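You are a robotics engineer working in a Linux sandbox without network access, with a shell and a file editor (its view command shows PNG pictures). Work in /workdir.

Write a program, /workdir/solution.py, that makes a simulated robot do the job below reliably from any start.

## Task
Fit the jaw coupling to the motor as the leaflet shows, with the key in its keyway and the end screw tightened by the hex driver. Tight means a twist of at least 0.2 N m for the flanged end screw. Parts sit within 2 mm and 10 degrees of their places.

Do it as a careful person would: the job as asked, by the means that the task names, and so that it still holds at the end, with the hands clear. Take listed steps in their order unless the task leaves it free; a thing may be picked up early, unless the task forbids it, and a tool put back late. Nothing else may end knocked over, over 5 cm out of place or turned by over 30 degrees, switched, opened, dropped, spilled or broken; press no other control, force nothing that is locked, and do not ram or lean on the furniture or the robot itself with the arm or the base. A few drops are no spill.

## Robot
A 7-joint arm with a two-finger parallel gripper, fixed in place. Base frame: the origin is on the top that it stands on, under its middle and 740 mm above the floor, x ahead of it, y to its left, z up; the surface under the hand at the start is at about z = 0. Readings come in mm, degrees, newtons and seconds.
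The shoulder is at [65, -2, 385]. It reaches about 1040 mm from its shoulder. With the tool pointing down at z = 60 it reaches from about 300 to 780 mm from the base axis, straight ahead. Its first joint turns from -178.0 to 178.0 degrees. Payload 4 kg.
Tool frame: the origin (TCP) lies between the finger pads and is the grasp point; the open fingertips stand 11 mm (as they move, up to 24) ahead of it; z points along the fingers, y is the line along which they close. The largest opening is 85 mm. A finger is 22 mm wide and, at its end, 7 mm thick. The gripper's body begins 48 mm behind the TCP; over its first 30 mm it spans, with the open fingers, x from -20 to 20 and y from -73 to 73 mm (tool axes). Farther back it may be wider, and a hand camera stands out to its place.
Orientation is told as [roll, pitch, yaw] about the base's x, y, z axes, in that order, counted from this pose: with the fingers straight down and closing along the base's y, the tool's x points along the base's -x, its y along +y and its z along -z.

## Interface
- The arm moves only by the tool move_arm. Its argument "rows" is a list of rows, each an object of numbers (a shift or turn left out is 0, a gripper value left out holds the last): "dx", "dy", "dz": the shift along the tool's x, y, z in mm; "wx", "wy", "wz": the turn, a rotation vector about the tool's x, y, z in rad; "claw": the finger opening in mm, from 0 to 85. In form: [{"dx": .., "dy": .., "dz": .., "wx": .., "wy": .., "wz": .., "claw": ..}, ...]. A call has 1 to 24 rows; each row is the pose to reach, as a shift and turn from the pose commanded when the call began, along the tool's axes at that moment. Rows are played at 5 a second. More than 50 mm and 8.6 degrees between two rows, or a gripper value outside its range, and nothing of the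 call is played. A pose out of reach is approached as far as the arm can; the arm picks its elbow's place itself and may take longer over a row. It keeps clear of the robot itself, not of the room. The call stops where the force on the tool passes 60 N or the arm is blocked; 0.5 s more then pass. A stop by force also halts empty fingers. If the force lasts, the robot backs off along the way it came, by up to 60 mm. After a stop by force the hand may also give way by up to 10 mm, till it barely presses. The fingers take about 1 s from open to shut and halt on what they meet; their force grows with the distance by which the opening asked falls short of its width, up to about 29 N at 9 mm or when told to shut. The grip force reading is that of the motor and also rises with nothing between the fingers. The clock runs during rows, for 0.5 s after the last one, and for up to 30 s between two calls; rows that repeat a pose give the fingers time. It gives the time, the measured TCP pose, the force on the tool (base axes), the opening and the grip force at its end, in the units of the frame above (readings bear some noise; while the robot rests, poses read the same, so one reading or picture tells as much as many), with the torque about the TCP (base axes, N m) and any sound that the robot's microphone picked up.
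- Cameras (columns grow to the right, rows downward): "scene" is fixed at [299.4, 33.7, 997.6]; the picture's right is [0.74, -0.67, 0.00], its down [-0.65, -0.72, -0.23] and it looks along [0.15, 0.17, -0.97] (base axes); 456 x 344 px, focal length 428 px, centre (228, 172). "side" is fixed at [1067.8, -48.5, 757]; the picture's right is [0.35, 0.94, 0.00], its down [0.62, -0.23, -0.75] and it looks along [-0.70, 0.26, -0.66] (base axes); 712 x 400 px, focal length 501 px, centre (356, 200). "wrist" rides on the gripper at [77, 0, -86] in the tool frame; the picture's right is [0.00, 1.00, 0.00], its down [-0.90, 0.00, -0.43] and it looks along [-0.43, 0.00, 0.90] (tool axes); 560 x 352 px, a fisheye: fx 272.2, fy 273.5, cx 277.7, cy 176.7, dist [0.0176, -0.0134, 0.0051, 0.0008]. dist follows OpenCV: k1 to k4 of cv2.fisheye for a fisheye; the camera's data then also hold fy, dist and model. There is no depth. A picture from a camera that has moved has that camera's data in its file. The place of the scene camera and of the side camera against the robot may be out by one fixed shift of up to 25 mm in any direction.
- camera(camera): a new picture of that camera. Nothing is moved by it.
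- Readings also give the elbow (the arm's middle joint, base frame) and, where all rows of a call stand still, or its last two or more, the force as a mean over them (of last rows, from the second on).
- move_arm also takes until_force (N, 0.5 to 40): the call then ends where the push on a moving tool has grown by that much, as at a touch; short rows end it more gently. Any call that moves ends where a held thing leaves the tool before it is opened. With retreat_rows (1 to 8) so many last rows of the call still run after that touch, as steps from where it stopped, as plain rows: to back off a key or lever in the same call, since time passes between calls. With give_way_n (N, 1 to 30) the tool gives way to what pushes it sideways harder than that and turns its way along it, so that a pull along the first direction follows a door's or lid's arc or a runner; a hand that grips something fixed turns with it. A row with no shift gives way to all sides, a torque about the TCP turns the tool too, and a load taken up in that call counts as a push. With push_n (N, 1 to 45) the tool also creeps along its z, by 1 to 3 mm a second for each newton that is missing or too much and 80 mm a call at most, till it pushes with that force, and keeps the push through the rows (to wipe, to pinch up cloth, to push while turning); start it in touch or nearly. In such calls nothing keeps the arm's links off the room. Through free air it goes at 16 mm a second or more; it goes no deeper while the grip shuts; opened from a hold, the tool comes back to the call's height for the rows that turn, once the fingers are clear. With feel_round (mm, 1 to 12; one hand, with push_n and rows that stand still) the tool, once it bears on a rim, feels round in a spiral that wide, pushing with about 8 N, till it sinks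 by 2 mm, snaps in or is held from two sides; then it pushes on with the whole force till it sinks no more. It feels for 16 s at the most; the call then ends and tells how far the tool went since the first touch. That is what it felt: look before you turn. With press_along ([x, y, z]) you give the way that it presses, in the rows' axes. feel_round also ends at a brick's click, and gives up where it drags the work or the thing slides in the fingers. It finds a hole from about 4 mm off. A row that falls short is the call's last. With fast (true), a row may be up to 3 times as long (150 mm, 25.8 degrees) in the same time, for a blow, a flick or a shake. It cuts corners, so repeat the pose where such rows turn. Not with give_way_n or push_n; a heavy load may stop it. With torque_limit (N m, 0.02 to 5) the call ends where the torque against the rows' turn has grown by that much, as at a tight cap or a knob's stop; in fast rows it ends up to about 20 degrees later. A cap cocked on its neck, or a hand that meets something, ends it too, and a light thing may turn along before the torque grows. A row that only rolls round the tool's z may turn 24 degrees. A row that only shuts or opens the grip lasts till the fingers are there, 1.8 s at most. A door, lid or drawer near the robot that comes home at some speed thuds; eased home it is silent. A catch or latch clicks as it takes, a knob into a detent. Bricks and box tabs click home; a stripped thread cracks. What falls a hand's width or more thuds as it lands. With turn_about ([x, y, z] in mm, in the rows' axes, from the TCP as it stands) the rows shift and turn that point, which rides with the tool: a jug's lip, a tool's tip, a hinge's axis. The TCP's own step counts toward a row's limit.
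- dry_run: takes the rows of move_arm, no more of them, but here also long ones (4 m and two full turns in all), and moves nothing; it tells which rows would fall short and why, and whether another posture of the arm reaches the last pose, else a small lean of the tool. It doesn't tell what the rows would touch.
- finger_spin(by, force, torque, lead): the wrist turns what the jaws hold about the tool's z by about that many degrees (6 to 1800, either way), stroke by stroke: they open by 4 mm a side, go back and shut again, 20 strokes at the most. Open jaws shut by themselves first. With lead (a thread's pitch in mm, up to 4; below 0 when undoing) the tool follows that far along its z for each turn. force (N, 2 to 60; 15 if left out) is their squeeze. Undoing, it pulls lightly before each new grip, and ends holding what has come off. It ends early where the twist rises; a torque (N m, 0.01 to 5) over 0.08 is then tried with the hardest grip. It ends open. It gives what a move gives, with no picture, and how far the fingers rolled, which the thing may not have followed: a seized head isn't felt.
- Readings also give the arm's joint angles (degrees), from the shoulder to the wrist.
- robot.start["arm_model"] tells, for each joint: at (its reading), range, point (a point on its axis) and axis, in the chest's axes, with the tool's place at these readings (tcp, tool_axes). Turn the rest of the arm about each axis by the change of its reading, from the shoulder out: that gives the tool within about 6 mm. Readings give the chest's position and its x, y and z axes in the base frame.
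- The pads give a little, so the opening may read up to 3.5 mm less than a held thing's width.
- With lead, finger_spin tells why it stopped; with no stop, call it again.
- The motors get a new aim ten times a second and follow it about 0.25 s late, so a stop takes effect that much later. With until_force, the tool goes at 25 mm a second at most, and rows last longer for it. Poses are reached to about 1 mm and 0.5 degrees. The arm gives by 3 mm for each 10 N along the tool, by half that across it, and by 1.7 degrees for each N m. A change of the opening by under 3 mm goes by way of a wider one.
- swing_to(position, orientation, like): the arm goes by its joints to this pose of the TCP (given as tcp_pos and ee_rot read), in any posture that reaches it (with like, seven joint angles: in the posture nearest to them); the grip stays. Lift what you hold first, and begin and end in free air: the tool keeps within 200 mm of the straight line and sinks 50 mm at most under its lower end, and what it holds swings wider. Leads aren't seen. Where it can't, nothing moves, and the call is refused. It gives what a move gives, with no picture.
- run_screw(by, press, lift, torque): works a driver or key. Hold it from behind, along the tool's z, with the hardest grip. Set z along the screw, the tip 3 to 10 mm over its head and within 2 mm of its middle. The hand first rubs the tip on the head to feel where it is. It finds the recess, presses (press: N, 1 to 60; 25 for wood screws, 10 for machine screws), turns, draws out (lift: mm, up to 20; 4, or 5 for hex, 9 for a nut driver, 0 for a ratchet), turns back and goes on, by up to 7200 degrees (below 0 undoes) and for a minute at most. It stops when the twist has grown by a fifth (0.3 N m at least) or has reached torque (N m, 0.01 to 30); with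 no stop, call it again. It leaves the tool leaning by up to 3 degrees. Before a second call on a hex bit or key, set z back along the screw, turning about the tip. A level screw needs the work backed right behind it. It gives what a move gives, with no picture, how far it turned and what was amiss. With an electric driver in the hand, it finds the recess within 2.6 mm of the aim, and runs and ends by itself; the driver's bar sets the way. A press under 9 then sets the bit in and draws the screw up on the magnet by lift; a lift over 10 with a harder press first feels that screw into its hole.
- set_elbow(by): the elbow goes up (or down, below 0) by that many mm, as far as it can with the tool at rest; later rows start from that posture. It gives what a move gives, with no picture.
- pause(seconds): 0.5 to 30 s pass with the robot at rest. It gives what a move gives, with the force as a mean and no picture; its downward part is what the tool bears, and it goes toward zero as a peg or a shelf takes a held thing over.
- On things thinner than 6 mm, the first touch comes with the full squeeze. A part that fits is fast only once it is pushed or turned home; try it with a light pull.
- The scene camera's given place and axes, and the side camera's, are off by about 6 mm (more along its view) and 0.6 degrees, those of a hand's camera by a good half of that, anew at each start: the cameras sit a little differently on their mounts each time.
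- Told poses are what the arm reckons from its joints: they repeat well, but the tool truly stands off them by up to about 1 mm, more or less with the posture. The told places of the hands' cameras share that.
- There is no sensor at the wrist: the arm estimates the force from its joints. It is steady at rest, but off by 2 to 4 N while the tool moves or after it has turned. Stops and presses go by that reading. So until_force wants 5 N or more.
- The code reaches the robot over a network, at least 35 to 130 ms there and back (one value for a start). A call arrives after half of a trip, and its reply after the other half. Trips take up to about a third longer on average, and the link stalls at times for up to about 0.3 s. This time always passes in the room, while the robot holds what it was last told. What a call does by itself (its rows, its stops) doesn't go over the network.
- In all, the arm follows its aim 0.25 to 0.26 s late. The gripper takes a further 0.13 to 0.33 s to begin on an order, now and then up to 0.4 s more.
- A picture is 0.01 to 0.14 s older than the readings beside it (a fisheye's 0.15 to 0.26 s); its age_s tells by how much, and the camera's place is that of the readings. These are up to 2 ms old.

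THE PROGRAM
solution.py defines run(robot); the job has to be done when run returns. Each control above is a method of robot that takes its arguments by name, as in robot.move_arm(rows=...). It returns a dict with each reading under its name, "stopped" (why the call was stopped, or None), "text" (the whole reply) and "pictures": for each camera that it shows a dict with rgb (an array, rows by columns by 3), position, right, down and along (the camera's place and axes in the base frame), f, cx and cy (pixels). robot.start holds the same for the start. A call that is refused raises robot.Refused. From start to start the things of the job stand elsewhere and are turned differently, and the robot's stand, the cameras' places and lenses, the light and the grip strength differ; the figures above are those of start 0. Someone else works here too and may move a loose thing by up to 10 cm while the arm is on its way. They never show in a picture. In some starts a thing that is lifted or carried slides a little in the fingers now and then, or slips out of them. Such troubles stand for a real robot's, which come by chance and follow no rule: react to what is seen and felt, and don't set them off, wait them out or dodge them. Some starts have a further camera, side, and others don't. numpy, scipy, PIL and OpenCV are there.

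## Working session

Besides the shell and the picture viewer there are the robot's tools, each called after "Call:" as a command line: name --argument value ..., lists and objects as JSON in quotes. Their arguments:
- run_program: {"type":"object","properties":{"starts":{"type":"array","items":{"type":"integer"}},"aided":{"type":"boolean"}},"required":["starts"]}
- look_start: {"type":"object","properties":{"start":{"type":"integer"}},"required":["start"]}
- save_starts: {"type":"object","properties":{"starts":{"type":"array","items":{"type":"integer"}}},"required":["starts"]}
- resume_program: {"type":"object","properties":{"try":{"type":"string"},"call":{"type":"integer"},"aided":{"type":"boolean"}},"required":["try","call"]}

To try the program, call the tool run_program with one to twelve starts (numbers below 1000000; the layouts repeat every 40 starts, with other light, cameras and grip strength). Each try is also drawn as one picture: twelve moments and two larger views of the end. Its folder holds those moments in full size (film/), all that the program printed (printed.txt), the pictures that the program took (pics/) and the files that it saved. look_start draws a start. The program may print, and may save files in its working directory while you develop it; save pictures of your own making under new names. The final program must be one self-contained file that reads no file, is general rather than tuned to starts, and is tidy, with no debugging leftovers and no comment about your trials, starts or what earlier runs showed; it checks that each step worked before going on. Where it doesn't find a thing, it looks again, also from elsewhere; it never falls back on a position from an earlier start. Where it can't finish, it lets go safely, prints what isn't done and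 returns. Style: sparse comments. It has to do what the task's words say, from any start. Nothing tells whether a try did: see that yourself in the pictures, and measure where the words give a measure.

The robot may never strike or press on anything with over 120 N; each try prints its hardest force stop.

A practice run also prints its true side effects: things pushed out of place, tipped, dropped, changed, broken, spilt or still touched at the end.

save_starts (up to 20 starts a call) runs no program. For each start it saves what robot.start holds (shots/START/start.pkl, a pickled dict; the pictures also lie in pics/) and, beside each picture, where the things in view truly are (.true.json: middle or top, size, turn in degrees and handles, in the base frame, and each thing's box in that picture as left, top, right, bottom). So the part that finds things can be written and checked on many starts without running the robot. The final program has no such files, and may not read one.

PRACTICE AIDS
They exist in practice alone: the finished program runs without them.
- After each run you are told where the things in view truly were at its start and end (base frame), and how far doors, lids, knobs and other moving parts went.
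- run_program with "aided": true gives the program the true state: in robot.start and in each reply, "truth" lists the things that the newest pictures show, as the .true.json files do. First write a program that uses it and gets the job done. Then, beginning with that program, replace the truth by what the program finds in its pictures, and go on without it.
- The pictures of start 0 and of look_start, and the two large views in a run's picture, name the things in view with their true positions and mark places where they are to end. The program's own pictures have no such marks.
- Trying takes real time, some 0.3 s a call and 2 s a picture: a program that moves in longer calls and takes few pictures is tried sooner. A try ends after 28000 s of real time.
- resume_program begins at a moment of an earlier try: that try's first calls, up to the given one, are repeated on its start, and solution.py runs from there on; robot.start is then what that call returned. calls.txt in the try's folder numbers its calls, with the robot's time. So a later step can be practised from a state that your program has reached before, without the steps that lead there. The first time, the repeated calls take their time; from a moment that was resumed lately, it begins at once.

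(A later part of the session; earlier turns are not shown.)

```bash
cd /workdir; sed -n 621,1130p solution.py
```

```text
    ways = best[1], best[1] @ upright(-110, 0, 0, 180)
    T = max((scan(STAND, views, T, 6, 1.5, (-4, -2, 0, 2, 4), others) for T in ways), key=lambda r: r[0])[1]
    return slid(T, *fit(STAND, views, lambda x, v: slid(T, *x), [3, 3, 2], others=others))


def calibrate(views, motor):
    """The error of the camera's mounting, and the motor's pose, that bring the views of the motor into accord."""
    def place(x, v):
        return v.camera @ inv(v.told @ nudge(x[:6])) @ slid(motor, *x[6:])

    def misses(x):
        return np.r_[np.ravel([v.project(apply(place(x, v), points)) - uv for v, uv in near]) / 10, x / spread]

    def blue_over_box(T):
        spots = apply(T, [(side, 57, 88) for side in (-10, 0, 10)])
        return sum(View.sample(v.colours['blue'], v.project(spots)).sum() for v in views[:5])

    points, spread = MOTOR.edges[::10, :3], np.array([4, 4, 4, 0.5, 0.5, 0.5, 9, 9, 3])
    near = [(v, v.project(apply(scan(MOTOR, [v], motor, 12, 1)[1], points))) for v in views[:5]]
    rough = least_squares(misses, np.zeros(9)).x
    x = rough + fit(MOTOR, views, lambda x, v: place(rough + x, v), spread, (5, 3, 2, 1.5, 1.2, 1.2))
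    for v in views:
        v.remount(x[:6])
    return x[:6], max((slid(motor, x[6], x[7], x[8] + a) for a in (0, 90, 180, 270)), key=blue_over_box)


def hub_look(p):
    return p.ring('grey', 25, 12, 25) * (1 - p.ring('dark', 25, 12, 25)) * p.ring('wood', 20, 38, 48)


def key_look(p):
    standing = sum(p.ring('speck', z, 0, 2.6) for z in (6, 14, 22)) / 3 * (0.3 + p.ring('grey', 24, 0, 2.6)).clip(0, 1)
    lying = p.ring('speck', 6, 0, 2.6) * p.ring('grey', 6, 0, 2.6)
    return np.maximum(standing, lying) * (1 - p.ring('grey', 10, 14, 19)) ** 3 * p.ring('wood', 10, 14, 19)


def screw_look(p):
    return np.maximum(p.ring('grey', 14, 0, 9), p.ring('dark', 14, 0, 9)) * p.ring('wood', 14, 17, 25) ** 2


def spider_look(p):
    return 1.4 * p.ring('red', 15, 12, 24) * (1 - p.ring('red', 15, 0, 9)) * p.ring('wood', 10, 32, 42)


def pump_look(p):
    return p.ring('dark', 39, 10, 25) * p.ring('wood', 30, 40, 50)


def driver_look(p):
    standing = p.ring('orange', 110, 0, 9) * p.ring('orange', 85, 0, 9) * (1 - p.ring('orange', 110, 45, 60))
    lying = p.ring('orange', 14, 0, 8) * (0.6 + p.ring('orange', 14, 8, 28)).clip(0, 1) * (1 - p.ring('orange', 14, 45, 60))
    return np.maximum(standing, lying)


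@dataclass(eq=False)
class Part:
    name: str
    shape: Shape
    look: Callable        # how much each spot of a Plan looks like the part
    period: int           # the turn about its axis after which it looks the same; 0 if round
    fallen: tuple         # the tilts, other than upright, at which it can rest
    grip: tuple           # height of the pinch, how far the fingertips pass it, width
    faces: range          # the directions in which the fingers may close on it
    seat: tuple = ()      # its place on the motor: y, z
    entry: float = 0.0    # height of its foot where it meets the assembly
    release: float = 0.0  # height of its foot where the fingers let go
    ease: float = 8.0     # how much they open then
    play: float = 2.6     # how far above its seat it may seem to stand


MOTOR_HUB = Part('motor hub', HUB, hub_look, 360, (90, 180), (12, 9, 54), range(15, 360, 30), (0, 119.5), 143.5, 119.5)
SHAFT_KEY = Part('key', KEY, key_look, 90, (90,), (21, 4, 6), range(0, 360, 90), (-9.4, 119), 144.5, 138.5, 3.6, 5)
END_SCREW = Part('end screw', SCREW, screw_look, 0, (57, 141, 180), (20, 3, 9), range(0, 360, 15), (0, 135.7), 143.5, 137, 5, 5)
COUPLING_SPIDER = Part('spider', SPIDER, spider_look, 60, (90,), (11.5, 4, 53), range(0, 360, 60), (0, 144.5), 158.5, 151.5)
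PUMP_HUB = Part('pump hub', PUMP, pump_look, 120, (90, 180), (25, 9, 54), range(15, 360, 30), (0, 145), 159.5, 145)
HEX_DRIVER = Part('hex driver', DRIVER, driver_look, 0, (90,), (95, 4, 23), range(0, 360, 15))
FLANGE_GRIP = 15.7, 3, 24
PARTS = MOTOR_HUB, PUMP_HUB, COUPLING_SPIDER, END_SCREW, SHAFT_KEY
REVERSIBLE = SHAFT_KEY, COUPLING_SPIDER


def tilt_of(T):
    return angle_between(T[:3, 2], Z)


def grounded(shape, T):
    """T moved so that the shape rests on the bench with its middle over the origin."""
    return shift(*-apply(T, shape.middle)[:2], -apply(T, shape.points)[:, 2].min()) @ T


def reversed_pose(shape, T):
    return T @ shift(*2 * shape.middle) @ turn(X, 180)


def right_way_up(part, T):
    return reversed_pose(part.shape, T) if part in REVERSIBLE and tilt_of(T) > 135 else T


def refine(part, views, T, others):
    in_stand = part is HEX_DRIVER and tilt_of(T) < 20
    spread = [2, 2, 8 if part.period or 20 < tilt_of(T) < 160 else 0.01, 0.01 if in_stand else 0.6]
    return slid(T, *fit(part.shape, views, lambda x, v: slid(T, *x), spread, others=others))


def matches(part, views, xy, tilt, others, floor=0.0):
    """How well the part, resting at that tilt near xy, agrees with the views, and its pose."""
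    rest = shift(z=floor) @ grounded(part.shape, turn(Y, tilt))
    if part is HEX_DRIVER:
        rest = shift(-35 * (tilt > 0), 0, 4 * (tilt == 0)) @ rest
    yaws = np.arange(0, (part.period or 1) if tilt % 180 == 0 else 180 if part in REVERSIBLE else 360, 10)
    T = max((scan(part.shape, views, upright(*xy, 0, a) @ rest, 7.5, 1.5, others=others) for a in yaws), key=lambda r: r[0])[1]
    if tilt == 90 and part in (MOTOR_HUB, PUMP_HUB):
        T = max((T @ turn(Z, spin) for spin in range(0, 120, 5)), key=lambda S: agreement(part.shape, views, S[None], others)[0])
    T = refine(part, views, T, others)
    return agreement(part.shape, views, T[None], others)[0], T


def locate(part, views, centre, half, others, known=None):
    """The part's pose within that distance of the centre, or None. known is its tilt, if it is expected at the centre itself."""
    masks = [other for other in others if part is not HEX_DRIVER or other[0] in (LEAFLET, SPIDER)]
    plan, best = Plan(views, centre, half, 2.5, masks), (0.17, None)
    look = part.look(plan)
    spots, rests = plan.peaks(look, 20, 0.3, 3), list(zip((0, *part.fallen), (1, 0.95, 0.85, 0.8)))
    if known is not None:
        spots.insert(0, (max(look[norm(plan.xy - centre[:2], axis=-1) < 5].max(), 0.33), centre[:2]))
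        rests = [(min((0, *part.fallen), key=lambda tilt: abs(tilt - known)), 1)]
    for likeness, xy in spots:
        near = sorted(views, key=lambda v: norm(v.eye[:2] - xy) - 1000 * v.shows(v.project([[*xy, 10]]))[0])[:5]
        for tilt, odds in rests:
            if likeness * odds > best[0]:
                value, T = matches(part, near, xy, tilt, others)
                best = max(best, (likeness * odds * value, T), key=lambda r: r[0])
    return best[1]


def like(part, T, old, period):
    """Of the poses that look the same as T, a whole number of periods apart, the one nearest to old."""
    same = [T @ turn(Z, a) for a in np.arange(0, 360, period or 2)]
    if part in REVERSIBLE:
        same += [reversed_pose(part.shape, S) for S in same]
    return min(same, key=lambda S: turned(S, old))


# ---------------------------------------------------------------- finding a part that has fallen on the motor

def directions(step, most=180):
    """Pairs of tilt and heading that lie about that many degrees apart."""
    return [(tilt, yaw) for tilt in range(0, most + 1, step)
            for yaw in np.linspace(0, 360, int(360 / step * np.sin(np.radians(tilt))) + 1, endpoint=False)]


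def block(centre, step, *counts):
    return centre + step * np.stack(np.meshgrid(*(np.arange(-n, n + 1) for n in counts), indexing='ij'), -1)


def changed_spots(shape, views, news, motor, former):
    """Where on the motor the views agree that something of the shape's size has changed, other than at its former place."""
    grid = block(apply(motor, 141 * Z), 3, 32, 32, 24)
    shown = np.sort([View.sample(new, v.project(grid)) for v, new in zip(views, news)], axis=0)[-3:].prod(0)
    shown[MOTOR.distance(apply(inv(motor), grid).reshape(-1, 3)).reshape(shown.shape) < -1] = 0
    size = np.ptp(shape.points, axis=0).prod() ** (1 / 3)
    score = uniform_filter(shown, round(size / 3), mode='constant') * (norm(grid - former, axis=-1) > 20 + size)
    for _ in range(5):
        if score.max() > 0.15:
            spot = grid[np.unravel_index(score.argmax(), score.shape)]
            score[norm(grid - spot, axis=-1) < 15 + size / 2] = 0
            yield spot


def vote(part, views, news, spot):
    """The poses near the spot, at any tilt, in which the part's edges meet the most new edges of the views."""
    shape, step, slack = part.shape, 1.5, 10
    reach = int(norm(shape.points - shape.middle, axis=1).max() / step) + 2
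    grid = block(spot, step, *[reach + slack] * 3)
    ways = np.array([(turn(Z, yaw) @ turn(Y, tilt))[:3, 2] for tilt, yaw in directions(22, 90)])
    evidence = np.zeros((len(ways), *grid.shape[:3]), np.float32)
    for v, new in zip(views, news):
        uv = v.project(grid)
        for volume, normal in zip(evidence, v.trace(np.c_[0 * ways, ways], shift(*spot))[1]):
            volume += View.sample(cv2.dilate(v.clarity(v.tensor, np.float32(normal)) * new, np.ones((3, 3))), uv) / len(views)
    found, n = [], 2 * slack + 1
    for tilt, spin in product(range(0, 181, 10), range(0, min(part.period, 120) or 1, 10)):
        lean = turn(Y, tilt) @ turn(Z, spin) @ shift(*-shape.middle)
        edges = shape.seen_from(apply(inv(lean), 200 * Z))
        some = edges[::len(edges) // 70 + 1]
        for T in (turn(Z, yaw) @ lean for t, yaw in directions(10, 90 if part in REVERSIBLE else 180) if t == tilt):
            cells = (apply(T, some[:, :3]) / step).round().astype(int) + reach
            kinds = abs(some[:, 3:] @ T[:3, :3].T @ ways.T).argmax(1)
            total = sum(evidence[k, x:x + n, y:y + n, z:z + n] for k, (x, y, z) in zip(kinds, cells))
            offset = step * (np.array(np.unravel_index(total.argmax(), total.shape)) - slack)
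            found.append(((total.max() / len(some) - 0.25) * len(edges), shift(*spot + offset) @ T))
    return [T for _, T in sorted(found, key=lambda f: -f[0])[:12]]


def settle(part, views, T, others):
    """T fitted to the views, free to move and turn in every way."""
    def place(x, v):
        return T @ shift(*part.shape.middle) @ nudge(x) @ shift(*-part.shape.middle)

    return place(fit(part.shape, views, place, [2, 2, 2, 6, 6, 6 if part.period else 0.01], (4, 3, 2, 1.5, 1.2), others), None)


def at_foot(part, views, before, motor, others):
    """The pose of a part that has come to lie on the motor's foot or against it since the views before, or None."""
    news = [v.novelty(old, apply(motor, MOTOR.edges[:, :3])) for v, old in zip(views, before)]
    grid = block(apply(motor, 12 * Z), 2, 55, 55, 0).reshape(-1, 3)
    local = apply(inv(motor), grid)
    sees = np.array([v.shows(v.project(grid)) & ~MOTOR.hides(local, apply(inv(motor), v.eye)) for v in views])
    shown = (sees * [View.sample(new, v.project(grid)) for v, new in zip(views, news)]).sum(0) / sees.sum(0).clip(3)
    out = abs(local[:, :2]).max(1)
    score = uniform_filter(shown.reshape(111, 111), 5).ravel() * (out < 70 + np.ptp(part.shape.points[:, 0]))
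    found = []
    for _ in range(3):
        i = score.argmax()
        if score[i] > 0.25:
            near = [v.only(new) for v, new, ok in zip(views, news, sees) if ok[i]]
            floors = [FOOT_TOP] * bool(out[i] < 72) + [0.0] * bool(out[i] > 62)
            rests = [matches(part, near, grid[i, :2], tilt, others, floor) for tilt, floor in product((0, *part.fallen), floors)]
            leaning = [settle(part, near, T, others) for _, T in rests]
            found += rests + [(agreement(part.shape, near, T[None], others)[0] - 0.1, T) for T in leaning]
        score[norm(grid - grid[i], axis=1) < 20] = 0
    found = [(value, T) for value, T in found if value > 0.3 and clearance(part.shape, T, others) > -3]
    return right_way_up(part, max(found, key=lambda rated: rated[0])[1]) if found else None


def rummage(part, views, before, motor, former, others):
    """The pose of a part that has come to rest anyhow on top of the motor since the views before, or None."""
    news = [v.novelty(old, apply(motor, MOTOR.edges[:, :3])) for v, old in zip(views, before)]

    def worth(T):
        seen = [(v, new, e) for v, new in zip(views, news) if len(e := v.edges_of(part.shape, T, others))]
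        return sum((v.support(e, T) * View.sample(new, v.trace(e, T)[0]) - 0.33).sum() for v, new, e in seen) / len(views)

    def buried(T):
        core = apply(T, 0.7 * part.shape.points + 0.3 * part.shape.middle)
        return (np.min([shape.distance(apply(inv(place), core)) for shape, place in others], axis=0) < -1).mean() > 0.6

    votes = [T for spot in changed_spots(part.shape, views, news, motor, former) for T in vote(part, views, news, spot)]
    poses = [T for T in (settle(part, views, T, others) for T in votes) if not buried(T)]
    poses += [settle(part, views, motor @ upright(0, *part.seat), others)] if part.seat else []
    if not poses:
        return None
    T = max(poses, key=worth)
    if part is MOTOR_HUB:
        T = max((T @ turn(Z, spin) for spin in (0, 120, 240)), key=worth)
    return right_way_up(part, T) if worth(T) > 0.04 * len(part.shape.edges) else None

# ---------------------------------------------------------------- the arm

SHOULDER = np.array([60.0, 0.0, 385.0])
UPPER_ARM, FOREARM, HAND_LENGTH = 420.8, 314.3, 309.5
CAMERA = np.array([77.0, 0.0, -86.0])


def posture(pose):
    """Elbow, wrist and the joint angles 1, 2, 4, 5, 6, 7 with the elbow up; None out of reach."""
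    T = hand_frame(pose)
    wrist = T[:3, 3] - HAND_LENGTH * T[:3, 2]
    span = wrist - SHOULDER
    reach = norm(span)
    if not 255 < reach < 722:
        return None
    j1 = heading(span)
    out, across = radial(j1), radial(j1 + 90)
    rise = np.degrees(np.arccos((UPPER_ARM ** 2 + reach ** 2 - FOREARM ** 2) / (2 * UPPER_ARM * reach)))
    j2 = angle_between(span, Z) - rise
    elbow = SHOULDER + UPPER_ARM * (out * np.sin(np.radians(j2)) + Z * np.cos(np.radians(j2)))
    fore = (wrist - elbow) / FOREARM
    hinge = np.cross(fore, T[:3, 2]) + 1e-3 * across
    side = np.sign(hinge @ across) or 1
    hinge *= side / norm(hinge)
    j5 = np.degrees(np.arctan2(np.cross(across, hinge) @ fore, across @ hinge))
    j7 = np.degrees(np.arctan2(np.cross(hinge, T[:3, 1]) @ T[:3, 2], -hinge @ T[:3, 1]))
    joints = j1, j2, angle_between(elbow - SHOULDER, fore), j5, side * angle_between(fore, T[:3, 2]), j7
    return elbow, wrist, np.array(joints)


def reachable(pose):
    found = posture(pose)
    return found is not None and 268 < norm(found[1] - SHOULDER) < 706 and (abs(found[2]) < [105, 110, 145, 140, 112, 158]).all()


def in_reach(pose):
    """The pose, moved level toward or away from the shoulder as far as the arm's length and the bend of its wrist ask."""
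    span = pose[:3] - HAND_LENGTH * hand_frame(pose)[:3, 2] - SHOULDER
    for longest in range(712, 560, -6):
        level = np.sqrt(max(np.clip(norm(span), 266, longest) ** 2 - span[2] ** 2, 1))
        moved = pose + np.r_[span[:2] * (level / norm(span[:2]) - 1), 0, 0, 0]
        if (found := posture(moved)) is None or found[2][4] < 115:
            break
    return moved


def raised(pose, by):
    return pose + [0, 0, by, 0, 0]


def backed(pose, way, by):
    return pose + np.r_[by * way, 0, 0]


def to_polar(pose):
    """Radius and bearing from the shoulder, height, yaw against the bearing, tilt."""
    bearing = heading(pose[:2] - SHOULDER[:2])
    return np.array([norm(pose[:2] - SHOULDER[:2]), bearing, pose[2], wrap(pose[3] - bearing - 180), pose[4]])


def from_polar(p):
    return np.r_[(SHOULDER + p[0] * radial(p[1]))[:2], p[2], p[1] + p[3] + 180, p[4]]


def arc(a, b):
    """Poses from a to b round the shoulder. The wrist keeps off its end stop, and turns far only when nearly upright."""
    stops, poses = [to_polar(a), to_polar(b)], []
    if abs(stops[1][3] - stops[0][3]) > 30:
        stops[1:1] = [np.r_[p[:4], np.clip(p[4], -15, 15)] for p in stops]
    for p, q in zip(stops, stops[1:]):
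        d = q - p
        length = norm([d[0], np.radians(d[1]) * max(p[0], q[0]), d[2]])
        n = int(np.ceil(max(length / 44, np.hypot(d[1] + d[3], d[4]) / 7.8)))
        poses += [from_polar(p + d * i / n) for i in range(1, n + 1)]
    return poses or [b]


def line(a, b, step=44, angle=7.8):
    d = np.asarray(b, float) - a
    d[3] = wrap(d[3])
    n = int(max(norm(d[:3]) / step, norm(d[3:]) / angle)) + 1
    return [a + d * i / n for i in range(1, n + 1)]


def as_rows(start, poses):
    rows, last = [], np.zeros(3)
    for pose in poses:
        T = inv(start) @ hand_frame(pose)
        short = Rotation.from_matrix(T[:3, :3]).as_rotvec()
        last = min(short, short * (1 - 2 * np.pi / max(norm(short), 1)), key=lambda w: norm(w - last))
        rows.append(dict(zip(('dx', 'dy', 'dz', 'wx', 'wy', 'wz'), np.r_[T[:3, 3], last].tolist())))
    return rows


class Arm:
    def __init__(self, robot):
        self.robot = robot
        self.mount = np.zeros(6)
        self.note(robot.start)

    def note(self, reply):
        self.T = shift(*reply['tcp_pos'])
        self.T[:3, :3] = Rotation.from_euler('xyz', reply['ee_rot'], degrees=True).as_matrix() @ np.diag([-1, 1, -1])
        self.pose = hand_pose(self.T)
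        self.width, self.joints = reply['width'], np.array(reply['joint angles'])
        self.force, self.stopped = np.array(reply['ft_force']), reply.get('stopped')

    def play(self, poses, claw=None, **options):
        """Runs through the poses; False if the arm was stopped or fell short."""
        poses = [p for a, b in zip([self.pose, *poses], poses) for p in line(a, b, 48, 8.3)]
        for i in range(0, len(poses), 24):
            rows, end = as_rows(self.T, poses[i:i + 24]), hand_frame(poses[i:i + 24][-1])
            if claw is not None:
                rows = [dict(row, claw=float(claw)) for row in rows]
            self.note(self.robot.move_arm(rows=rows, **options))
            if self.stopped or norm(self.T[:3, 3] - end[:3, 3]) > 15 or turned(self.T, end) > 4:
                return False
        return True

    def press(self, poses, force):
        """Runs through the poses while pressing downward."""
        self.play(poses, push_n=force, press_along=(-self.T[2, :3]).tolist())

    def can_follow(self, poses):
        reply = self.robot.dry_run(rows=as_rows(self.T, poses[::-(len(poses) // 24 + 1)][::-1]))
        return 'row' not in str(reply.get('would fall short'))

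    def swing(self, pose):
        j1, j2, j4, j5, j6, j7 = posture(pose)[2].tolist()
        angles = Rotation.from_matrix(hand_frame(pose)[:3, :3] @ np.diag([-1, 1, -1])).as_euler('xyz', degrees=True)
        joints = [j1, j2, 0, j4, j5, j6, j7]
        try:
            self.note(self.robot.swing_to(position=pose[:3].tolist(), orientation=angles.tolist(), like=joints))
        except self.robot.Refused:
            return False
        return True

    def unwind(self, bearing):
        """Goes up into free air and takes the usual posture there, at about that bearing."""
        self.play([in_reach(np.r_[self.pose[:2], 420, self.pose[3:]])])
        any(self.swing(from_polar([480, b, 400, 0, -13])) for b in (np.clip(bearing, -45, 45), 0, -30))

    def flipped(self):
        """Whether the shoulder or the wrist has gone over to its other side, from where it soon meets an end stop."""
        usual = posture(self.pose)
        if usual is None:
            return False
        shoulder, wrist = usual[2][[1, 4]]
        return (shoulder > 15 and self.joints[1] < 0) or (wrist > 20 and self.joints[5] < 0 and abs(self.pose[4]) < 20)

    def claw(self, width):
        self.note(self.robot.move_arm(rows=[{'claw': float(width)}]))

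    def rest(self):
        self.note(self.robot.pause(seconds=0.5))

    def look(self):
        self.rest()
        return View(self.robot.camera(camera='wrist')['pictures']['wrist'], self.T, self.width, self.mount)


def vantage(point, distance, yaw, tilt):
    """The hand pose that shows the point at that distance in the clear part of the picture."""
    aim = CAMERA + distance * np.array([-np.sin(np.radians(13)), 0, np.cos(np.radians(13))])
    return np.r_[point - hand_frame([0, 0, 0, yaw, tilt])[:3, :3] @ aim, yaw, tilt]



# ---------------------------------------------------------------- the bench: what is where, and moving among it

FREE_AIR = 330


def over_bench(pose, width):
    lowest = [apply(hand_frame(pose), piece)[:, 2].min() for piece in hand_shape(round(width)).pieces]
    return min(lowest) > 0.4 and min(lowest[6:]) > 8


def alike(views, before):
    """The views that were taken from where those before were, each with its forerunner."""
    return [(v, old) for v, old in zip(views, before) if v and old and norm(v.eye - old.eye) < 8]


class Bench:
    def __init__(self, robot):
        self.arm = Arm(robot)
        self.where = {PLINTH: np.eye(4)}
        self.held, self.hold, self.held_width = None, None, 0.0
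        self.bare, self.last_seen = [], {}
        self.before = [], {}  # views of the motor after the last step, and what was where then
        self.bare_foot = []   # views of the motor's foot at the outset
        self.searches = 0
        self.astray = None    # a part that does not rest on the bench alone

    def others(self, *left_out):
        return [(shape, T) for shape, T in self.where.items() if shape not in left_out]

    def in_front(self, view, shape):
        """What may hide that shape in the view."""
        return self.others(shape) + ([(self.held.shape, view.hand @ self.hold)] if self.held else [])

    def gap(self, pose, width, *left_out):
        """How far the hand keeps from the things on the bench; negative if it would meet the bench itself."""
        return clearance(hand_shape(round(width)), hand_frame(pose), self.others(*left_out)) if over_bench(pose, width) else -1.0

    def load_gap(self, pose):
        return clearance(self.held.shape, hand_frame(pose) @ self.hold, self.others()) if self.held else 30

    def route(self, goal, width):
        def gap(pose):
            return min(self.load_gap(pose), self.gap(pose, width))

        start = self.arm.pose
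        tight = min(gap(start), gap(goal), 14) - 4
        for height in sorted({max(start[2], goal[2], h) for h in range(0, 500, 55)}):
            a, b = (in_reach(np.r_[p[:2], height, p[3:]]) for p in (start, goal))
            up, over, down = ([in_reach(p) for p in leg] for leg in (line(start, a), arc(a, b), line(b, goal)))
            short = len(over) == 1
            legs = [([a] + over, tight if short else 16), (up, tight), (down, max(tight, 0.3))]
            legs += [([in_reach(p) for p in line(end, top, 12)[:12]], min(tight, 0.3)) for end, top in ((start, a), (goal, b))]
            if all(gap(p) > least for leg, least in legs for p in leg):
                return up + over + down
        return None

    def travel(self, goal, width=None):
        """width is the opening that an empty hand takes on the way."""
        goal = in_reach(goal)
        for _ in range(3):
            path = self.route(goal, max(width or 0, self.arm.width))
            if path is None:
                break
            arrived = self.arm.play(path, claw=width)
            self.check_hold(wait=not arrived)
            if self.arm.stopped:
                break
            if self.arm.flipped() or not arrived:
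                self.arm.unwind(to_polar(goal)[1])
            else:
                return
        raise Trouble('the way is blocked')

    def move(self, pose, tolerance=1.5):
        arm = self.arm
        for _ in range(4):
            if norm(arm.pose[:3] - pose[:3]) < tolerance and turned(arm.T, hand_frame(pose)) < tolerance:
                return
            self.check_hold(wait=not arm.play([pose]))
            if arm.stopped:
                break
        if norm(arm.pose[:3] - pose[:3]) > 3:
            raise Trouble('the arm does not get to its goal')

    def rise(self, by):
        """Goes straight up, but no higher than into free air."""
        self.move(in_reach(raised(self.arm.pose, np.clip(FREE_AIR - self.arm.pose[2], 0, by))))

    def way_out(self, pose, width, load=None, hold=None):
        """The steepest direction, between the planes of the fingers, in which the hand and its load leave that pose; or None."""
        def room(way, by):
            there = backed(pose, way, by)
            loaded = clearance(load, hand_frame(there) @ hold, self.others(load)) if load and by > 35 else 30
            return min(self.gap(there, width, load), loaded)
```

```bash
cd /workdir; sed -n 1131,1620p solution.py
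```

```text
        least = np.clip(room(Z, 0) - 0.7, 0.2, 2)
        for lean in (0, 15, -15, 30, -30, 45, -45, 60, -60):
            way = -hand_frame([0, 0, 0, pose[3], lean])[:3, 2]
            if all(room(way, by) > (4 if by > 35 else least) for by in (60, 20, 4, 10, 30, 40, 50, 75, 90, 105, 120)):
                return way
        return None

    def retreat(self, by):
        """Takes the hand up, or out from under what hangs over it."""
        way = self.way_out(self.arm.pose, self.arm.width, self.held and self.held.shape, self.hold)
        if way is None or way[2] > 0.99:
            self.rise(by)
        else:
            self.move(in_reach(backed(self.arm.pose, way, 120)))

    def feel(self, pose, force, step):
        """Goes gently toward the pose; True if it touched something on the way."""
        touched = not self.arm.play(line(self.arm.pose, pose, step), until_force=force)
        self.check_hold()
        return touched

    def check_hold(self, wait=False):
        if self.held and wait:
            self.arm.rest()
        if self.held and self.arm.width < self.held_width - 3:
            part, self.held = self.held, None
            self.lose(part, self.arm.T @ self.hold)
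            raise Slip(f'the {part.name} slipped out of the fingers')

    def view_of(self, point, distance, yaw=0.0, tilt=-13.0):
        """A picture of the point from about that distance; None if the arm cannot get there."""
        width = self.arm.width if self.held else 85
        polar = to_polar(vantage(point, distance, heading(point - SHOULDER) + 180 + yaw, tilt))
        pose = in_reach(from_polar(np.clip(polar, [230, -95, 0, -150, -40], [800, 92, 500, 150, 40])))
        while min(self.gap(pose, width), self.load_gap(pose)) < 20:
            pose = in_reach(raised(pose, 30))
        path = self.route(pose, width)
        if path is None or not self.arm.can_follow(path):
            return None
        self.travel(pose, None if self.held else width)
        return self.arm.look()

    def sweep(self, centre, wide=1.0):
        bearing = heading(centre - SHOULDER)
        stops = [(out, side * 160) for side in (-1, 1) for out in (-220, -70, 80, 230)[::-side]]
        points = [centre * [1, 1, 0] + wide * (out * radial(bearing) + side * radial(bearing + 90)) for out, side in stops]
        return [v for point in points if (v := self.view_of(point, 410))]

    def find_motor(self):
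        """Looks where the fixed camera aims first, then all along the bench."""
        scene = self.arm.robot.start['pictures']['scene']
        eye, along = np.array(scene['position']), np.array(scene['along'])
        aim = heading(eye - along * eye[2] / along[2] - SHOULDER)
        self.arm.unwind(aim)
        for bearing in (aim, 0, 40, 80, -40, -80):
            self.travel(from_polar([480, bearing, 400, 0, -13]), 85)
            first = self.arm.look()
            for _, xy in motor_spots([first], SHOULDER + 500 * radial(bearing)):
                view = self.view_of(np.r_[xy, 125], 270)
                value, T = scan(MOTOR, [view], upright(*xy), 21, 1.5, np.arange(0, 90, 3)) if view else (0, None)
                if value > 0.45:
                    return slid(T, *fit(MOTOR, [view], lambda x, v: slid(T, *x), [3, 3, 3])), [view, first]
        raise Trouble('the motor is not to be seen')

    def find_all(self):
        motor, first = self.find_motor()
        centre = motor[:3, 3]
        views = [self.view_of(centre + 125 * Z, 190, yaw, tilt) for yaw, tilt in ((-45, -10), (-135, 10), (45, 10), (135, -10))]
        views = [v for v in views if v] + first + self.sweep(centre)
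        self.arm.mount, self.where[MOTOR] = calibrate(views, motor)
        for shape, find in ((LEAFLET, find_leaflet), (STAND, find_stand)):
            self.note(shape, find(views, centre, self.others(shape)))
            if shape not in self.where:
                views += self.sweep(centre, 1.7)
                self.note(shape, find(views, centre, self.others()))
        self.bare = bare_spots(views, centre)
        for part in (HEX_DRIVER, *PARTS):
            self.note(part.shape, locate(part, views, centre, 440, self.others()))

    def survey(self):
        self.find_all()
        self.bare_foot = self.round_foot()
        self.before = self.round_motor(), dict(self.where)

    def note(self, shape, T):
        if T is None:
            self.where.pop(shape, None)
        else:
            self.where[shape] = T

    def stand_moved(self, views):
        """Notes the stand anew, and says so, if the views clearly have it somewhere else."""
        others = self.in_front(views[-1], STAND)
        if STAND in self.where and agreement(STAND, views, self.where[STAND][None], others)[0] > 0.45:
            return False
        T = find_stand(views, views[-1].eye, others)
        if T is None or agreement(STAND, views, T[None], others)[0] < 0.55:
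            return False
        self.where[STAND] = T
        return True

    def examine(self, part, spot, half):
        """Looks for the part round that spot from three sides, which also tells how it rests."""
        views = [v for yaw in (-80, 0, 80) if (v := self.view_of(spot * [1, 1, 0], 250, yaw, 12))]
        if views and part is HEX_DRIVER:
            self.stand_moved(views)
        T = locate(part, views, spot, half, self.others()) if views else None
        self.note(part.shape, T if T is not None and clearance(part.shape, T, [(MOTOR, self.where[MOTOR])]) > -3 else None)
        return part.shape in self.where

    def round_motor(self):
        return [self.view_of(apply(self.where[MOTOR], 135 * Z), 190, yaw, 12) for yaw in (-130, -45, 45, 130)]

    def round_foot(self):
        centre = self.where[MOTOR][:3, 3]
        bearing = heading(centre - SHOULDER)
        return [self.view_of(centre + 60 * radial(bearing + side), 260, side, 12) for side in range(158, -160, -45)]

    def examine_motor(self, part):
        """Looks whether the part has fallen on the motor, by what has changed there since the last step."""
        pairs = alike(self.round_motor(), self.before[0])
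        former = apply(self.before[1].get(part.shape, np.eye(4)), part.shape.middle)
        if len(pairs) > 1 and (T := rummage(part, *zip(*pairs), self.where[MOTOR], former, self.others())) is not None:
            self.where[part.shape], self.astray = T, part
        return part.shape in self.where

    def examine_foot(self, part):
        pairs = alike(self.round_foot(), self.bare_foot)
        if pairs and (T := at_foot(part, *zip(*pairs), self.where[MOTOR], self.others())) is not None:
            self.where[part.shape], self.astray = T, part
        return part.shape in self.where

    def search(self, part):
        """Looks round where the part last was, then over the bench, on the motor, and farther out."""
        def on_bench(wide, half):
            centre = self.where[MOTOR][:3, 3]
            views = self.sweep(centre, wide)
            guesses = (locate(part, some, centre, half, self.others()) for some in [views] + [[v] for v in views if wide > 1])
            return any(T is not None and self.examine(part, apply(T, part.shape.middle), 70) for T in guesses)

        near = part in self.last_seen and self.examine(part, self.last_seen[part], 160)
        self.searches += 1
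        at_motor = (self.examine_foot, self.examine_motor)[::(-1) ** self.searches]
        if not (near or on_bench(1.0, 440) or any(look(part) for look in at_motor) or on_bench(1.7, 700)):
            raise Trouble(f'the {part.name} is not to be seen')

    def lose(self, part, T):
        """Forgets the part's pose, but not that it was last at T."""
        self.last_seen[part], self.astray = apply(T, part.shape.middle), None
        self.note(part.shape, None)


# ---------------------------------------------------------------- picking up and putting down

DRAW = 70


def pose_for(T, hold):
    """The hand pose that brings a part, held so, to T."""
    pose = hand_pose(T @ inv(hold))
    pose[:3] += T[:3, 3] - (hand_frame(pose) @ hold)[:3, 3]
    return pose


def awkward(pose):
    return 0.012 * abs(to_polar(pose)[3]) + 0.05 * abs(pose[4])


def pinch_of(hold, ahead=12):
    """The point of a held part's axis that lies that far ahead of the TCP, between the pads, in the part's own frame."""
    return Z * apply(inv(hold), ahead * Z)[2]


def bite(points, tip):
    """How far points, given in the tool frame, lie inside the outline of pads that end at tip."""
    return np.minimum(11 - abs(points[:, 0]), tip - points[:, 2])


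def pinches(shape, T, most_slant):
    """All the ways in which the pads would meet the shape at T about face to face: hand pose, width and firmness."""
    size = np.ptp(shape.points, axis=0).max()
    depths = [depth for depth in (3.4, 4.4, 5.5, 7.5, 11, 15, 19, 25) if depth < 0.65 * size]
    for yaw, tilt in product(range(0, 360, 10), (0, -15, 15, -30, 30, -45, 45, -60)):
        axes = hand_frame([*apply(T, shape.middle), yaw, tilt])
        local = apply(inv(axes) @ T, shape.points)
        for aside, depth in product(size * np.linspace(-0.7, 0.7, 9), depths):
            inside = local[abs(local[:, 0] - aside) < 11] - aside * X
            if not len(inside):
                continue
            tip = inside[:, 2].min() + depth
            inside = inside[inside[:, 2] < tip]
            y, deep = inside[:, 1], bite(inside, tip)
            left, right = (side & (deep > 1.8) for side in (y > y.max() - 0.2, y < y.min() + 0.2))
            if left.any() and right.any() and 4 < np.ptp(y) < 70:
                slant = cdist(inside[left, ::2], inside[right, ::2]).min() / np.ptp(y)
                if slant < most_slant:
                    pose = np.r_[apply(axes, [aside, (y.max() + y.min()) / 2, tip - fingertip(np.ptp(y))]), yaw, tilt]
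                    lever = norm(inside[left | right, ::2].mean(0) + [aside, 0])
                    yield pose, np.ptp(y), min(deep[left].max(), deep[right].max(), 5) - 10 * slant - lever / 7


def squared(part, hold):
    """The hold as it becomes when the flat pads have closed on the part."""
    across, pinch = hold[1, :3], apply(hold, pinch_of(hold, 18))
    flat = part is SHAFT_KEY or abs(across[2]) > 0.85
    face = hold[:3, :3] @ (across * (abs(across) == abs(across).max() if flat else [1, 1, 0]))
    if face[1] < 0.85:
        return hold
    return shift(*pinch * [1, 0, 1]) @ turn(np.cross(face / norm(face), Y), np.degrees(1)) @ shift(*-pinch) @ hold


def tipped(part, T):
    return tilt_of(right_way_up(part, T))


def rests(part, hold, width):
    """The poses in which a part, held so, can be left on the bench by leaning the hand."""
    stable = part.fallen + (0,) * (part is not HEX_DRIVER)
    plumb = -np.degrees(np.arctan2(hold[0, 2], -hold[2, 2]))
    tilts = {round(wrap(plumb + side * goal)) for goal in (0, *part.fallen, 180) for side in (1, -1)}
    for tilt in (0,) if abs(hold[1, 2]) > 0.9 else tilts:
        rest = grounded(part.shape, hand_frame([0, 0, 0, 0, tilt]) @ hold)
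        stays = any(abs(tipped(part, rest) - goal) < 4 for goal in stable)
        if abs(tilt) < 59 and stays and over_bench(pose_for(rest, hold), width + 12):
            yield rest


@dataclass
class Grasp:
    hold: np.ndarray  # the part's pose in the tool frame
    width: float
    opening: float
    merit: float
    way: np.ndarray = None  # the direction from which the hand comes


class Hands(Bench):
    taken = None   # the hold as last known for sure
    caution = 0.0  # more room for the hand after it has met something
    missed = ()    # the hand's poses in the grasps that have just failed
    fitted = frozenset()

    def grasp_at(self, part, T, pose, width, merit, rooms):
        """The grasp with the hand at that pose, opened by as much as there is room for; None if there is none."""
        if reachable(pose) and reachable(raised(pose, 60)):
            merit -= awkward(pose) + 6 * sum(turned(hand_frame(pose), old) < 15 for old in self.missed)
            for room, least in rooms:
                gap = self.gap(pose, width + room, part.shape)
                if gap > least + self.caution and self.gap(pose, width, part.shape) > 0.2:
                    return Grasp(inv(hand_frame(pose)) @ T, width, width + room, merit + min(gap, 12) / 2 + room / 3)
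        return None

    def grasps(self, part, T, grip, tilts):
        """The usual grasps of the part at T that the arm reaches and that touch nothing else."""
        height, depth, width = grip
        over_flange = grip == END_SCREW.grip
        floor = T[2, 3] + 18 if over_flange else apply(T, part.shape.points)[:, 2].min() + 0.9
        rooms = [(23 if over_flange else 16, 7), (7, 1.5)] + [(6, 0.4)] * (part is self.astray)
        yaws = heading(T[:3, 2]) + np.array([0, 180]) if 20 < tilt_of(T) < 160 else heading(T[:3, 0]) + 90 + np.array(part.faces)
        for yaw, tilt in product(yaws, tilts):
            aside = -6 * np.sign(tilt) * over_flange  # the low corner of leaning pads comes near the head
            pose = np.r_[apply(hand_frame([*apply(T, height * Z), yaw, tilt]), [aside, 0, depth - fingertip(width)]), yaw, tilt]
            pose[2] += max(0, floor - apply(hand_frame(pose), hand_shape(width).points)[:, 2].min())
            points = apply(inv(hand_frame(pose)) @ T, part.shape.points)
            points, level = points[abs(points[:, 1]) > width / 2 - 1.5], radial(yaw) @ hand_frame(pose)[:3, :3]
            overlaps = [bite(points + off * level, fingertip(width)).max(initial=0) for off in (0, -2.5, 2.5)]
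            firmness = min(overlaps[0], 5) + min(*overlaps, 3.5)
            if overlaps[0] > 2.2 and (grasp := self.grasp_at(part, T, pose, width, firmness, rooms)):
                yield grasp

    def any_grasps(self, part, T):
        """The usual grasps by which a part at T can be moved, whether or not they serve to fit it."""
        fallen = tilt_of(T) > 20
        tilts = (0, -15, 15, -30, 30, -45, 45, -55, 55) if fallen else (0, -8, 8, -14, 14, -22, 22, -32, 32)
        grips = [part.grip]
        if part is SHAFT_KEY:
            grips = [(along, *part.grip[1:]) for along in ((12, 10, 14, 8, 16, 5, 19) if fallen else (18, 21))]
        elif part is END_SCREW:
            grips = [FLANGE_GRIP] if fallen else [FLANGE_GRIP, part.grip]
        return [grasp for grip in grips for grasp in self.grasps(part, T, grip, tilts)]

    def odd_grasp(self, part, T, most_slant):
        """The best grasp of any kind, for a part that offers none of the usual ones; None if there is none."""
        grasps = (self.grasp_at(part, T, *pinch, ((7, 1.5), (4, 0.3))) for pinch in pinches(part.shape, T, most_slant))
        return next((g for g in sorted(filter(None, grasps), key=lambda g: -g.merit)[:60] if self.can_take(part, T, g)), None)

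    def can_reach(self, pose, width, way=Z):
        stops = [backed(pose, way, by) for by in (120, 60, 0)[int(way[2] > 0.99):]]
        path = self.route(in_reach(stops[0]), width)
        return path is not None and self.arm.can_follow(path + stops[1:])

    def can_take(self, part, T, grasp):
        """Whether the hand gets to the grasp and away with the part; notes the way in the grasp."""
        pose = pose_for(T, grasp.hold)
        grasp.way = self.way_out(pose, grasp.opening, part.shape, grasp.hold)
        return grasp.way is not None and self.can_reach(pose, grasp.opening, grasp.way)

    def follow(self, part, views):
        """Corrects the part's pose from the views; False if the newest shows that it has been moved."""
        old, others = self.where[part.shape], self.others(part.shape)
        if part is self.astray or tilt_of(old) > 20:
            T = self.where[part.shape] = refine(part, views, scan(part.shape, views, old, 2, 1, others=others)[1], others)
            return agreement(part.shape, views[-1:], T[None], others)[0] > 0.25
        spot = apply(old, part.shape.middle)
        for some, half in ((views[-1:], 130), (views, 50))[:len(views)]:
            seen = locate(part, some, spot, half, others, tilt_of(old))
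            if seen is None or norm(apply(seen, part.shape.middle) - spot) > 8:
                return False
        jaws_hidden = part is PUMP_HUB and self.arm.pose[4] < -5
        self.where[part.shape] = like(part, seen, old, 0 if jaws_hidden else part.period)
        return angle_between(self.where[part.shape][:3, 2], old[:3, 2]) < 25

    def grip(self, part, grasp):
        """Closes on the part, watching it on the way in. False if it is no longer to be had that way."""
        def goal(back):
            return backed(pose_for(self.where[part.shape], grasp.hold), grasp.way, back)

        def open_way():
            return reachable(goal(0)) and all(self.gap(goal(back), grasp.opening, part.shape) > 0 for back in range(0, 110, 12))

        views, others = [], self.others(part.shape)
        self.travel(goal(120), grasp.opening)
        for back in (120, 60):
            self.move(in_reach(goal(back)), 3)
            views.append(self.arm.look())
            if not self.follow(part, views):
                self.lose(part, self.where[part.shape])
            if part.shape not in self.where or not open_way():
                self.retreat(0)
                return False
        self.move(goal(55), 0.7)
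        touched = self.feel(goal(0), 12, step=5)
        views.append(self.arm.look())
        T = self.where[part.shape] = refine(part, views, self.where[part.shape], others)
        before, now = (agreement(part.shape, [v], T[None], others)[0] for v in views[1:])
        if not touched and now > 0.5 * before:
            free = next((goal(back) for back in (0, 0.5, 1, 1.5) if self.gap(goal(back), grasp.opening, part.shape) > -0.5), None)
            if free is not None:
                self.move(backed(free, self.free_side(part), 1), 0.3)
            if self.close_on(part, grasp.width):
                return True
            self.arm.claw(grasp.opening)
        self.caution += 3 * touched * (part is not self.astray)
        self.missed += (self.arm.T,)
        self.lose(part, T)
        self.retreat(60)
        return False

    def free_side(self, part):
        """The side toward which the closing pads may push a part that touches something on its other side, or zero."""
        T, across = self.where[part.shape], self.arm.T[:3, 1]
        left, right = (clearance(part.shape, shift(*by * across) @ T, self.others(part.shape)) for by in (2, -2))
        return across * np.sign(left - right) * (min(left, right) < -1 and max(left, right) > 0.5)

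    def close_on(self, part, width):
        self.arm.claw(0)
        if abs(self.arm.width - width) > 2.5:
            return False
        self.held, self.held_width, self.caution, self.astray, self.missed = part, self.arm.width, 0.0, None, ()
        self.hold = self.taken = squared(part, inv(self.arm.T) @ self.where.pop(part.shape))
        return True

    def inspect_hold(self):
        """Looks how the part sits in the fingers now, and whether it has slid or turned; gives the picture."""
        view = self.arm.look()
        self.check_hold()
        part, others, taken = self.held, self.others(), view.hand @ self.taken
        large = part in (MOTOR_HUB, PUMP_HUB, COUPLING_SPIDER)
        axes = upright(*apply(taken, pinch_of(self.taken)), self.arm.pose[3])

        def moved(x):
            return axes @ nudge(np.r_[x[:5], 0]) @ inv(axes) @ taken @ turn(Z, x[5])

        def value(x):
            return agreement(part.shape, [view], moved(x)[None], others)[0]

        def fitted(start, spread):
            return start + fit(part.shape, [view], lambda x, v: moved(start + x), spread, others=others)

        spread = [0.6, 0.3, 0.4, 0.01, 0.7, 2 if large else 0.01]
        x = fitted(np.zeros(6), spread)
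        if part is SHAFT_KEY and abs(self.arm.pose[4]) < 20:
            start = max((np.r_[off, np.zeros(5)] for off in np.arange(-7, 7.1, 0.5)), key=value)
            if value(start) > value(x) + 0.25:
                x = fitted(start, spread)
                self.taken = inv(view.hand) @ moved(x)
        elif large:
            offsets, leans = (0, -0.8, 0.8, -1.6, 1.6), (0, -2, 2, -4, 4, -7, 7, -10, 10)
            grid = np.array([(off, 0, 0, 0, lean, 0) for off, lean in product(offsets, leans)], float)
            poses, drops = np.array([moved(g) for g in grid]), np.arange(0, 24, 0.5)
            values = np.array([agreement(part.shape, [view], shift(z=-d) @ poses, others) for d in drops])
            drop, best = np.unravel_index((values - 0.004 * norm(grid * [3, 0, 0, 0, 1, 0], axis=1)).argmax(), values.shape)
            spins = np.arange(-60, 60, 2) if part is PUMP_HUB else np.arange(-20, 21, 2)
            for start in (x, grid[best] - [0, 0, drops[drop], 0, 0, 0]):
                other = fitted(max((np.r_[start[:5], spin] for spin in spins), key=value), [0.7, 0.4, 0.8, 0.01, 1.5, 2])
                if value(other) > value(x) + 0.06:
                    x, self.taken = other, inv(view.hand) @ moved(other)
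        self.hold = inv(view.hand) @ moved(x)
        return view

    def let_go(self, ease):
        part, self.held = self.held, None
        self.where[part.shape] = self.arm.T @ self.hold
        self.arm.claw(min(self.arm.width + ease, 85))
        self.arm.rest()

    def free_spots(self, near, *left_out):
        """Spots of bare bench within easy reach, some way apart, the nearest first."""
        spots = []
        for xy in sorted((xy for xy in self.bare if 320 < norm(xy - SHOULDER[:2]) < 650), key=lambda xy: norm(xy - near[:2])):
            if all(norm(xy - spot) > 55 for spot in spots) and clearance(ELBOW_ROOM, upright(*xy), self.others(*left_out)) > 5:
                spots.append(xy)
                if len(spots) == 16:
                    break
        return spots

    def placings(self, part, rest, hold, width, spots):
        """Where on those spots the hand can put down a part that it holds so and that is to rest so; the best first."""
        goals = [(i, upright(*xy, 0, yaw) @ rest) for i, xy in enumerate(spots) for yaw in range(0, 360, 30)]
        for _, goal in sorted(goals, key=lambda g: 0.15 * g[0] + awkward(pose_for(g[1], hold))):
            pose = pose_for(goal, hold)
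            room = min(self.gap(pose, width + 12, part.shape), clearance(part.shape, goal, self.others(part.shape)))
            if reachable(pose) and reachable(raised(pose, 30)) and room > 10:
                yield goal

    def set_aside(self, part, usable, make_room=True):
        """Moves a part that is out of reach, hemmed in or fallen to where usable(T) holds, or a step toward that."""
        T = self.where[part.shape]
        spots, judged = self.free_spots(T[:3, 3], part.shape), {}

        def helps(goal):
            goal = right_way_up(part, goal)
            key = tuple((goal[:3, 2:] * [4, 0.1]).round().flat)
            if key not in judged:
                next_tilts = (tipped(part, rest) for g in self.any_grasps(part, goal) for rest in rests(part, g.hold, g.width))
                judged[key] = usable(goal) or any(tilt < tilt_of(goal) - 20 for tilt in next_tilts)
            return judged[key]

        def rating(grasp, rest):
            tilt = tipped(part, rest)
            return grasp.merit - 0.1 * abs(pinch_of(grasp.hold)[2] - part.shape.middle[2]) + 20 * (tilt < 8) - tilt / 9

        slim = part in (SHAFT_KEY, END_SCREW, HEX_DRIVER) and apply(T, part.shape.middle)[2] < 25
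        if slim and len(self.missed) > 1 and self.draw_clear(part, T):
            return
        ways = [(g, rest) for g in self.any_grasps(part, T) for rest in rests(part, squared(part, g.hold), g.width)]
        for grasp, rest in sorted(ways, key=lambda way: -rating(*way))[:30]:
            goal = next(filter(helps, islice(self.placings(part, rest, squared(part, grasp.hold), grasp.width, spots), 70)), None)
            if goal is not None and self.can_take(part, T, grasp):
                if self.grip(part, grasp) and self.comes_free(grasp.way):
                    self.put_down(goal)
                return
        if part is END_SCREW and self.move_anyhow(part, T, 0.35):
            return
        if slim and self.draw_clear(part, T) or any(self.move_anyhow(part, T, slant) for slant in (0.35, 1.0)):
            return
        self.lose(part, T)
        loose = [other for other in PARTS if other not in self.fitted and other.shape in self.where]
        for other in loose if make_room else ():
            if clearance(part.shape, T, [(other.shape, self.where[other.shape])]) < 20:
                self.set_aside(other, lambda goal: norm(goal[:2, 3] - T[:2, 3]) > 100, make_room=False)
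                return
        raise Trouble(f'the {part.name} lies where the hand cannot take it')

    def move_anyhow(self, part, T, most_slant):
        """Takes the part to a free spot by a grasp of any kind; False if there is none."""
        grasp = self.odd_grasp(part, T, most_slant)
        if grasp and self.grip(part, grasp) and self.comes_free(grasp.way):
            self.lay_down()
        return grasp is not None

    def draws(self, part, T):
        """The ways to draw a part at T into the open with the shut fingertips: merit, the hand's pose on the part, direction."""
        others, points = self.others(part.shape), apply(T, part.shape.points)
        top = points[points[:, 2] > points[:, 2].max() - 1]
        aheads = (-1, 3, 7) if part is SHAFT_KEY else (-9, -4, -1)  # what rolls is hooked from behind
        sinks = (0, top[:, 2].min() - 1) if part is HEX_DRIVER else (0,)
        for bearing in range(0, 360, 15):
            out = radial(bearing)
            room = [clearance(part.shape, shift(*by * out + Z) @ T, others) for by in (0, 4, 10, 20, 35, 50, DRAW)]
            if min(room) < min(room[0], 2) - 0.5 or room[-1] < 20 or cdist([(top[0] + DRAW * out)[:2]], self.bare).min() > 80:
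                continue
            for lean, side, ahead in product((0, 15, 30, 45, 58), (-1, 1), aheads):
                pose = np.array([0.0, 0, 0, bearing + 90 + 90 * side, side * lean])
                tips = apply(hand_frame(pose), hand_shape(0).points)
                pose[:3] = top.mean(0) + ahead * out - tips[tips[:, 2] < tips[:, 2].min() + 0.5].mean(0)
                end = backed(pose, out, DRAW)
                if ahead < max(np.ptp(top @ out) / 2 - 3, 0) and reachable(pose) and reachable(end):
                    path = (backed(raised(pose, -sink), out, by) for sink, by in product(sinks, (0, 15, 40, DRAW)))
                    gap = min(self.gap(p, 0, part.shape) for p in path)
```

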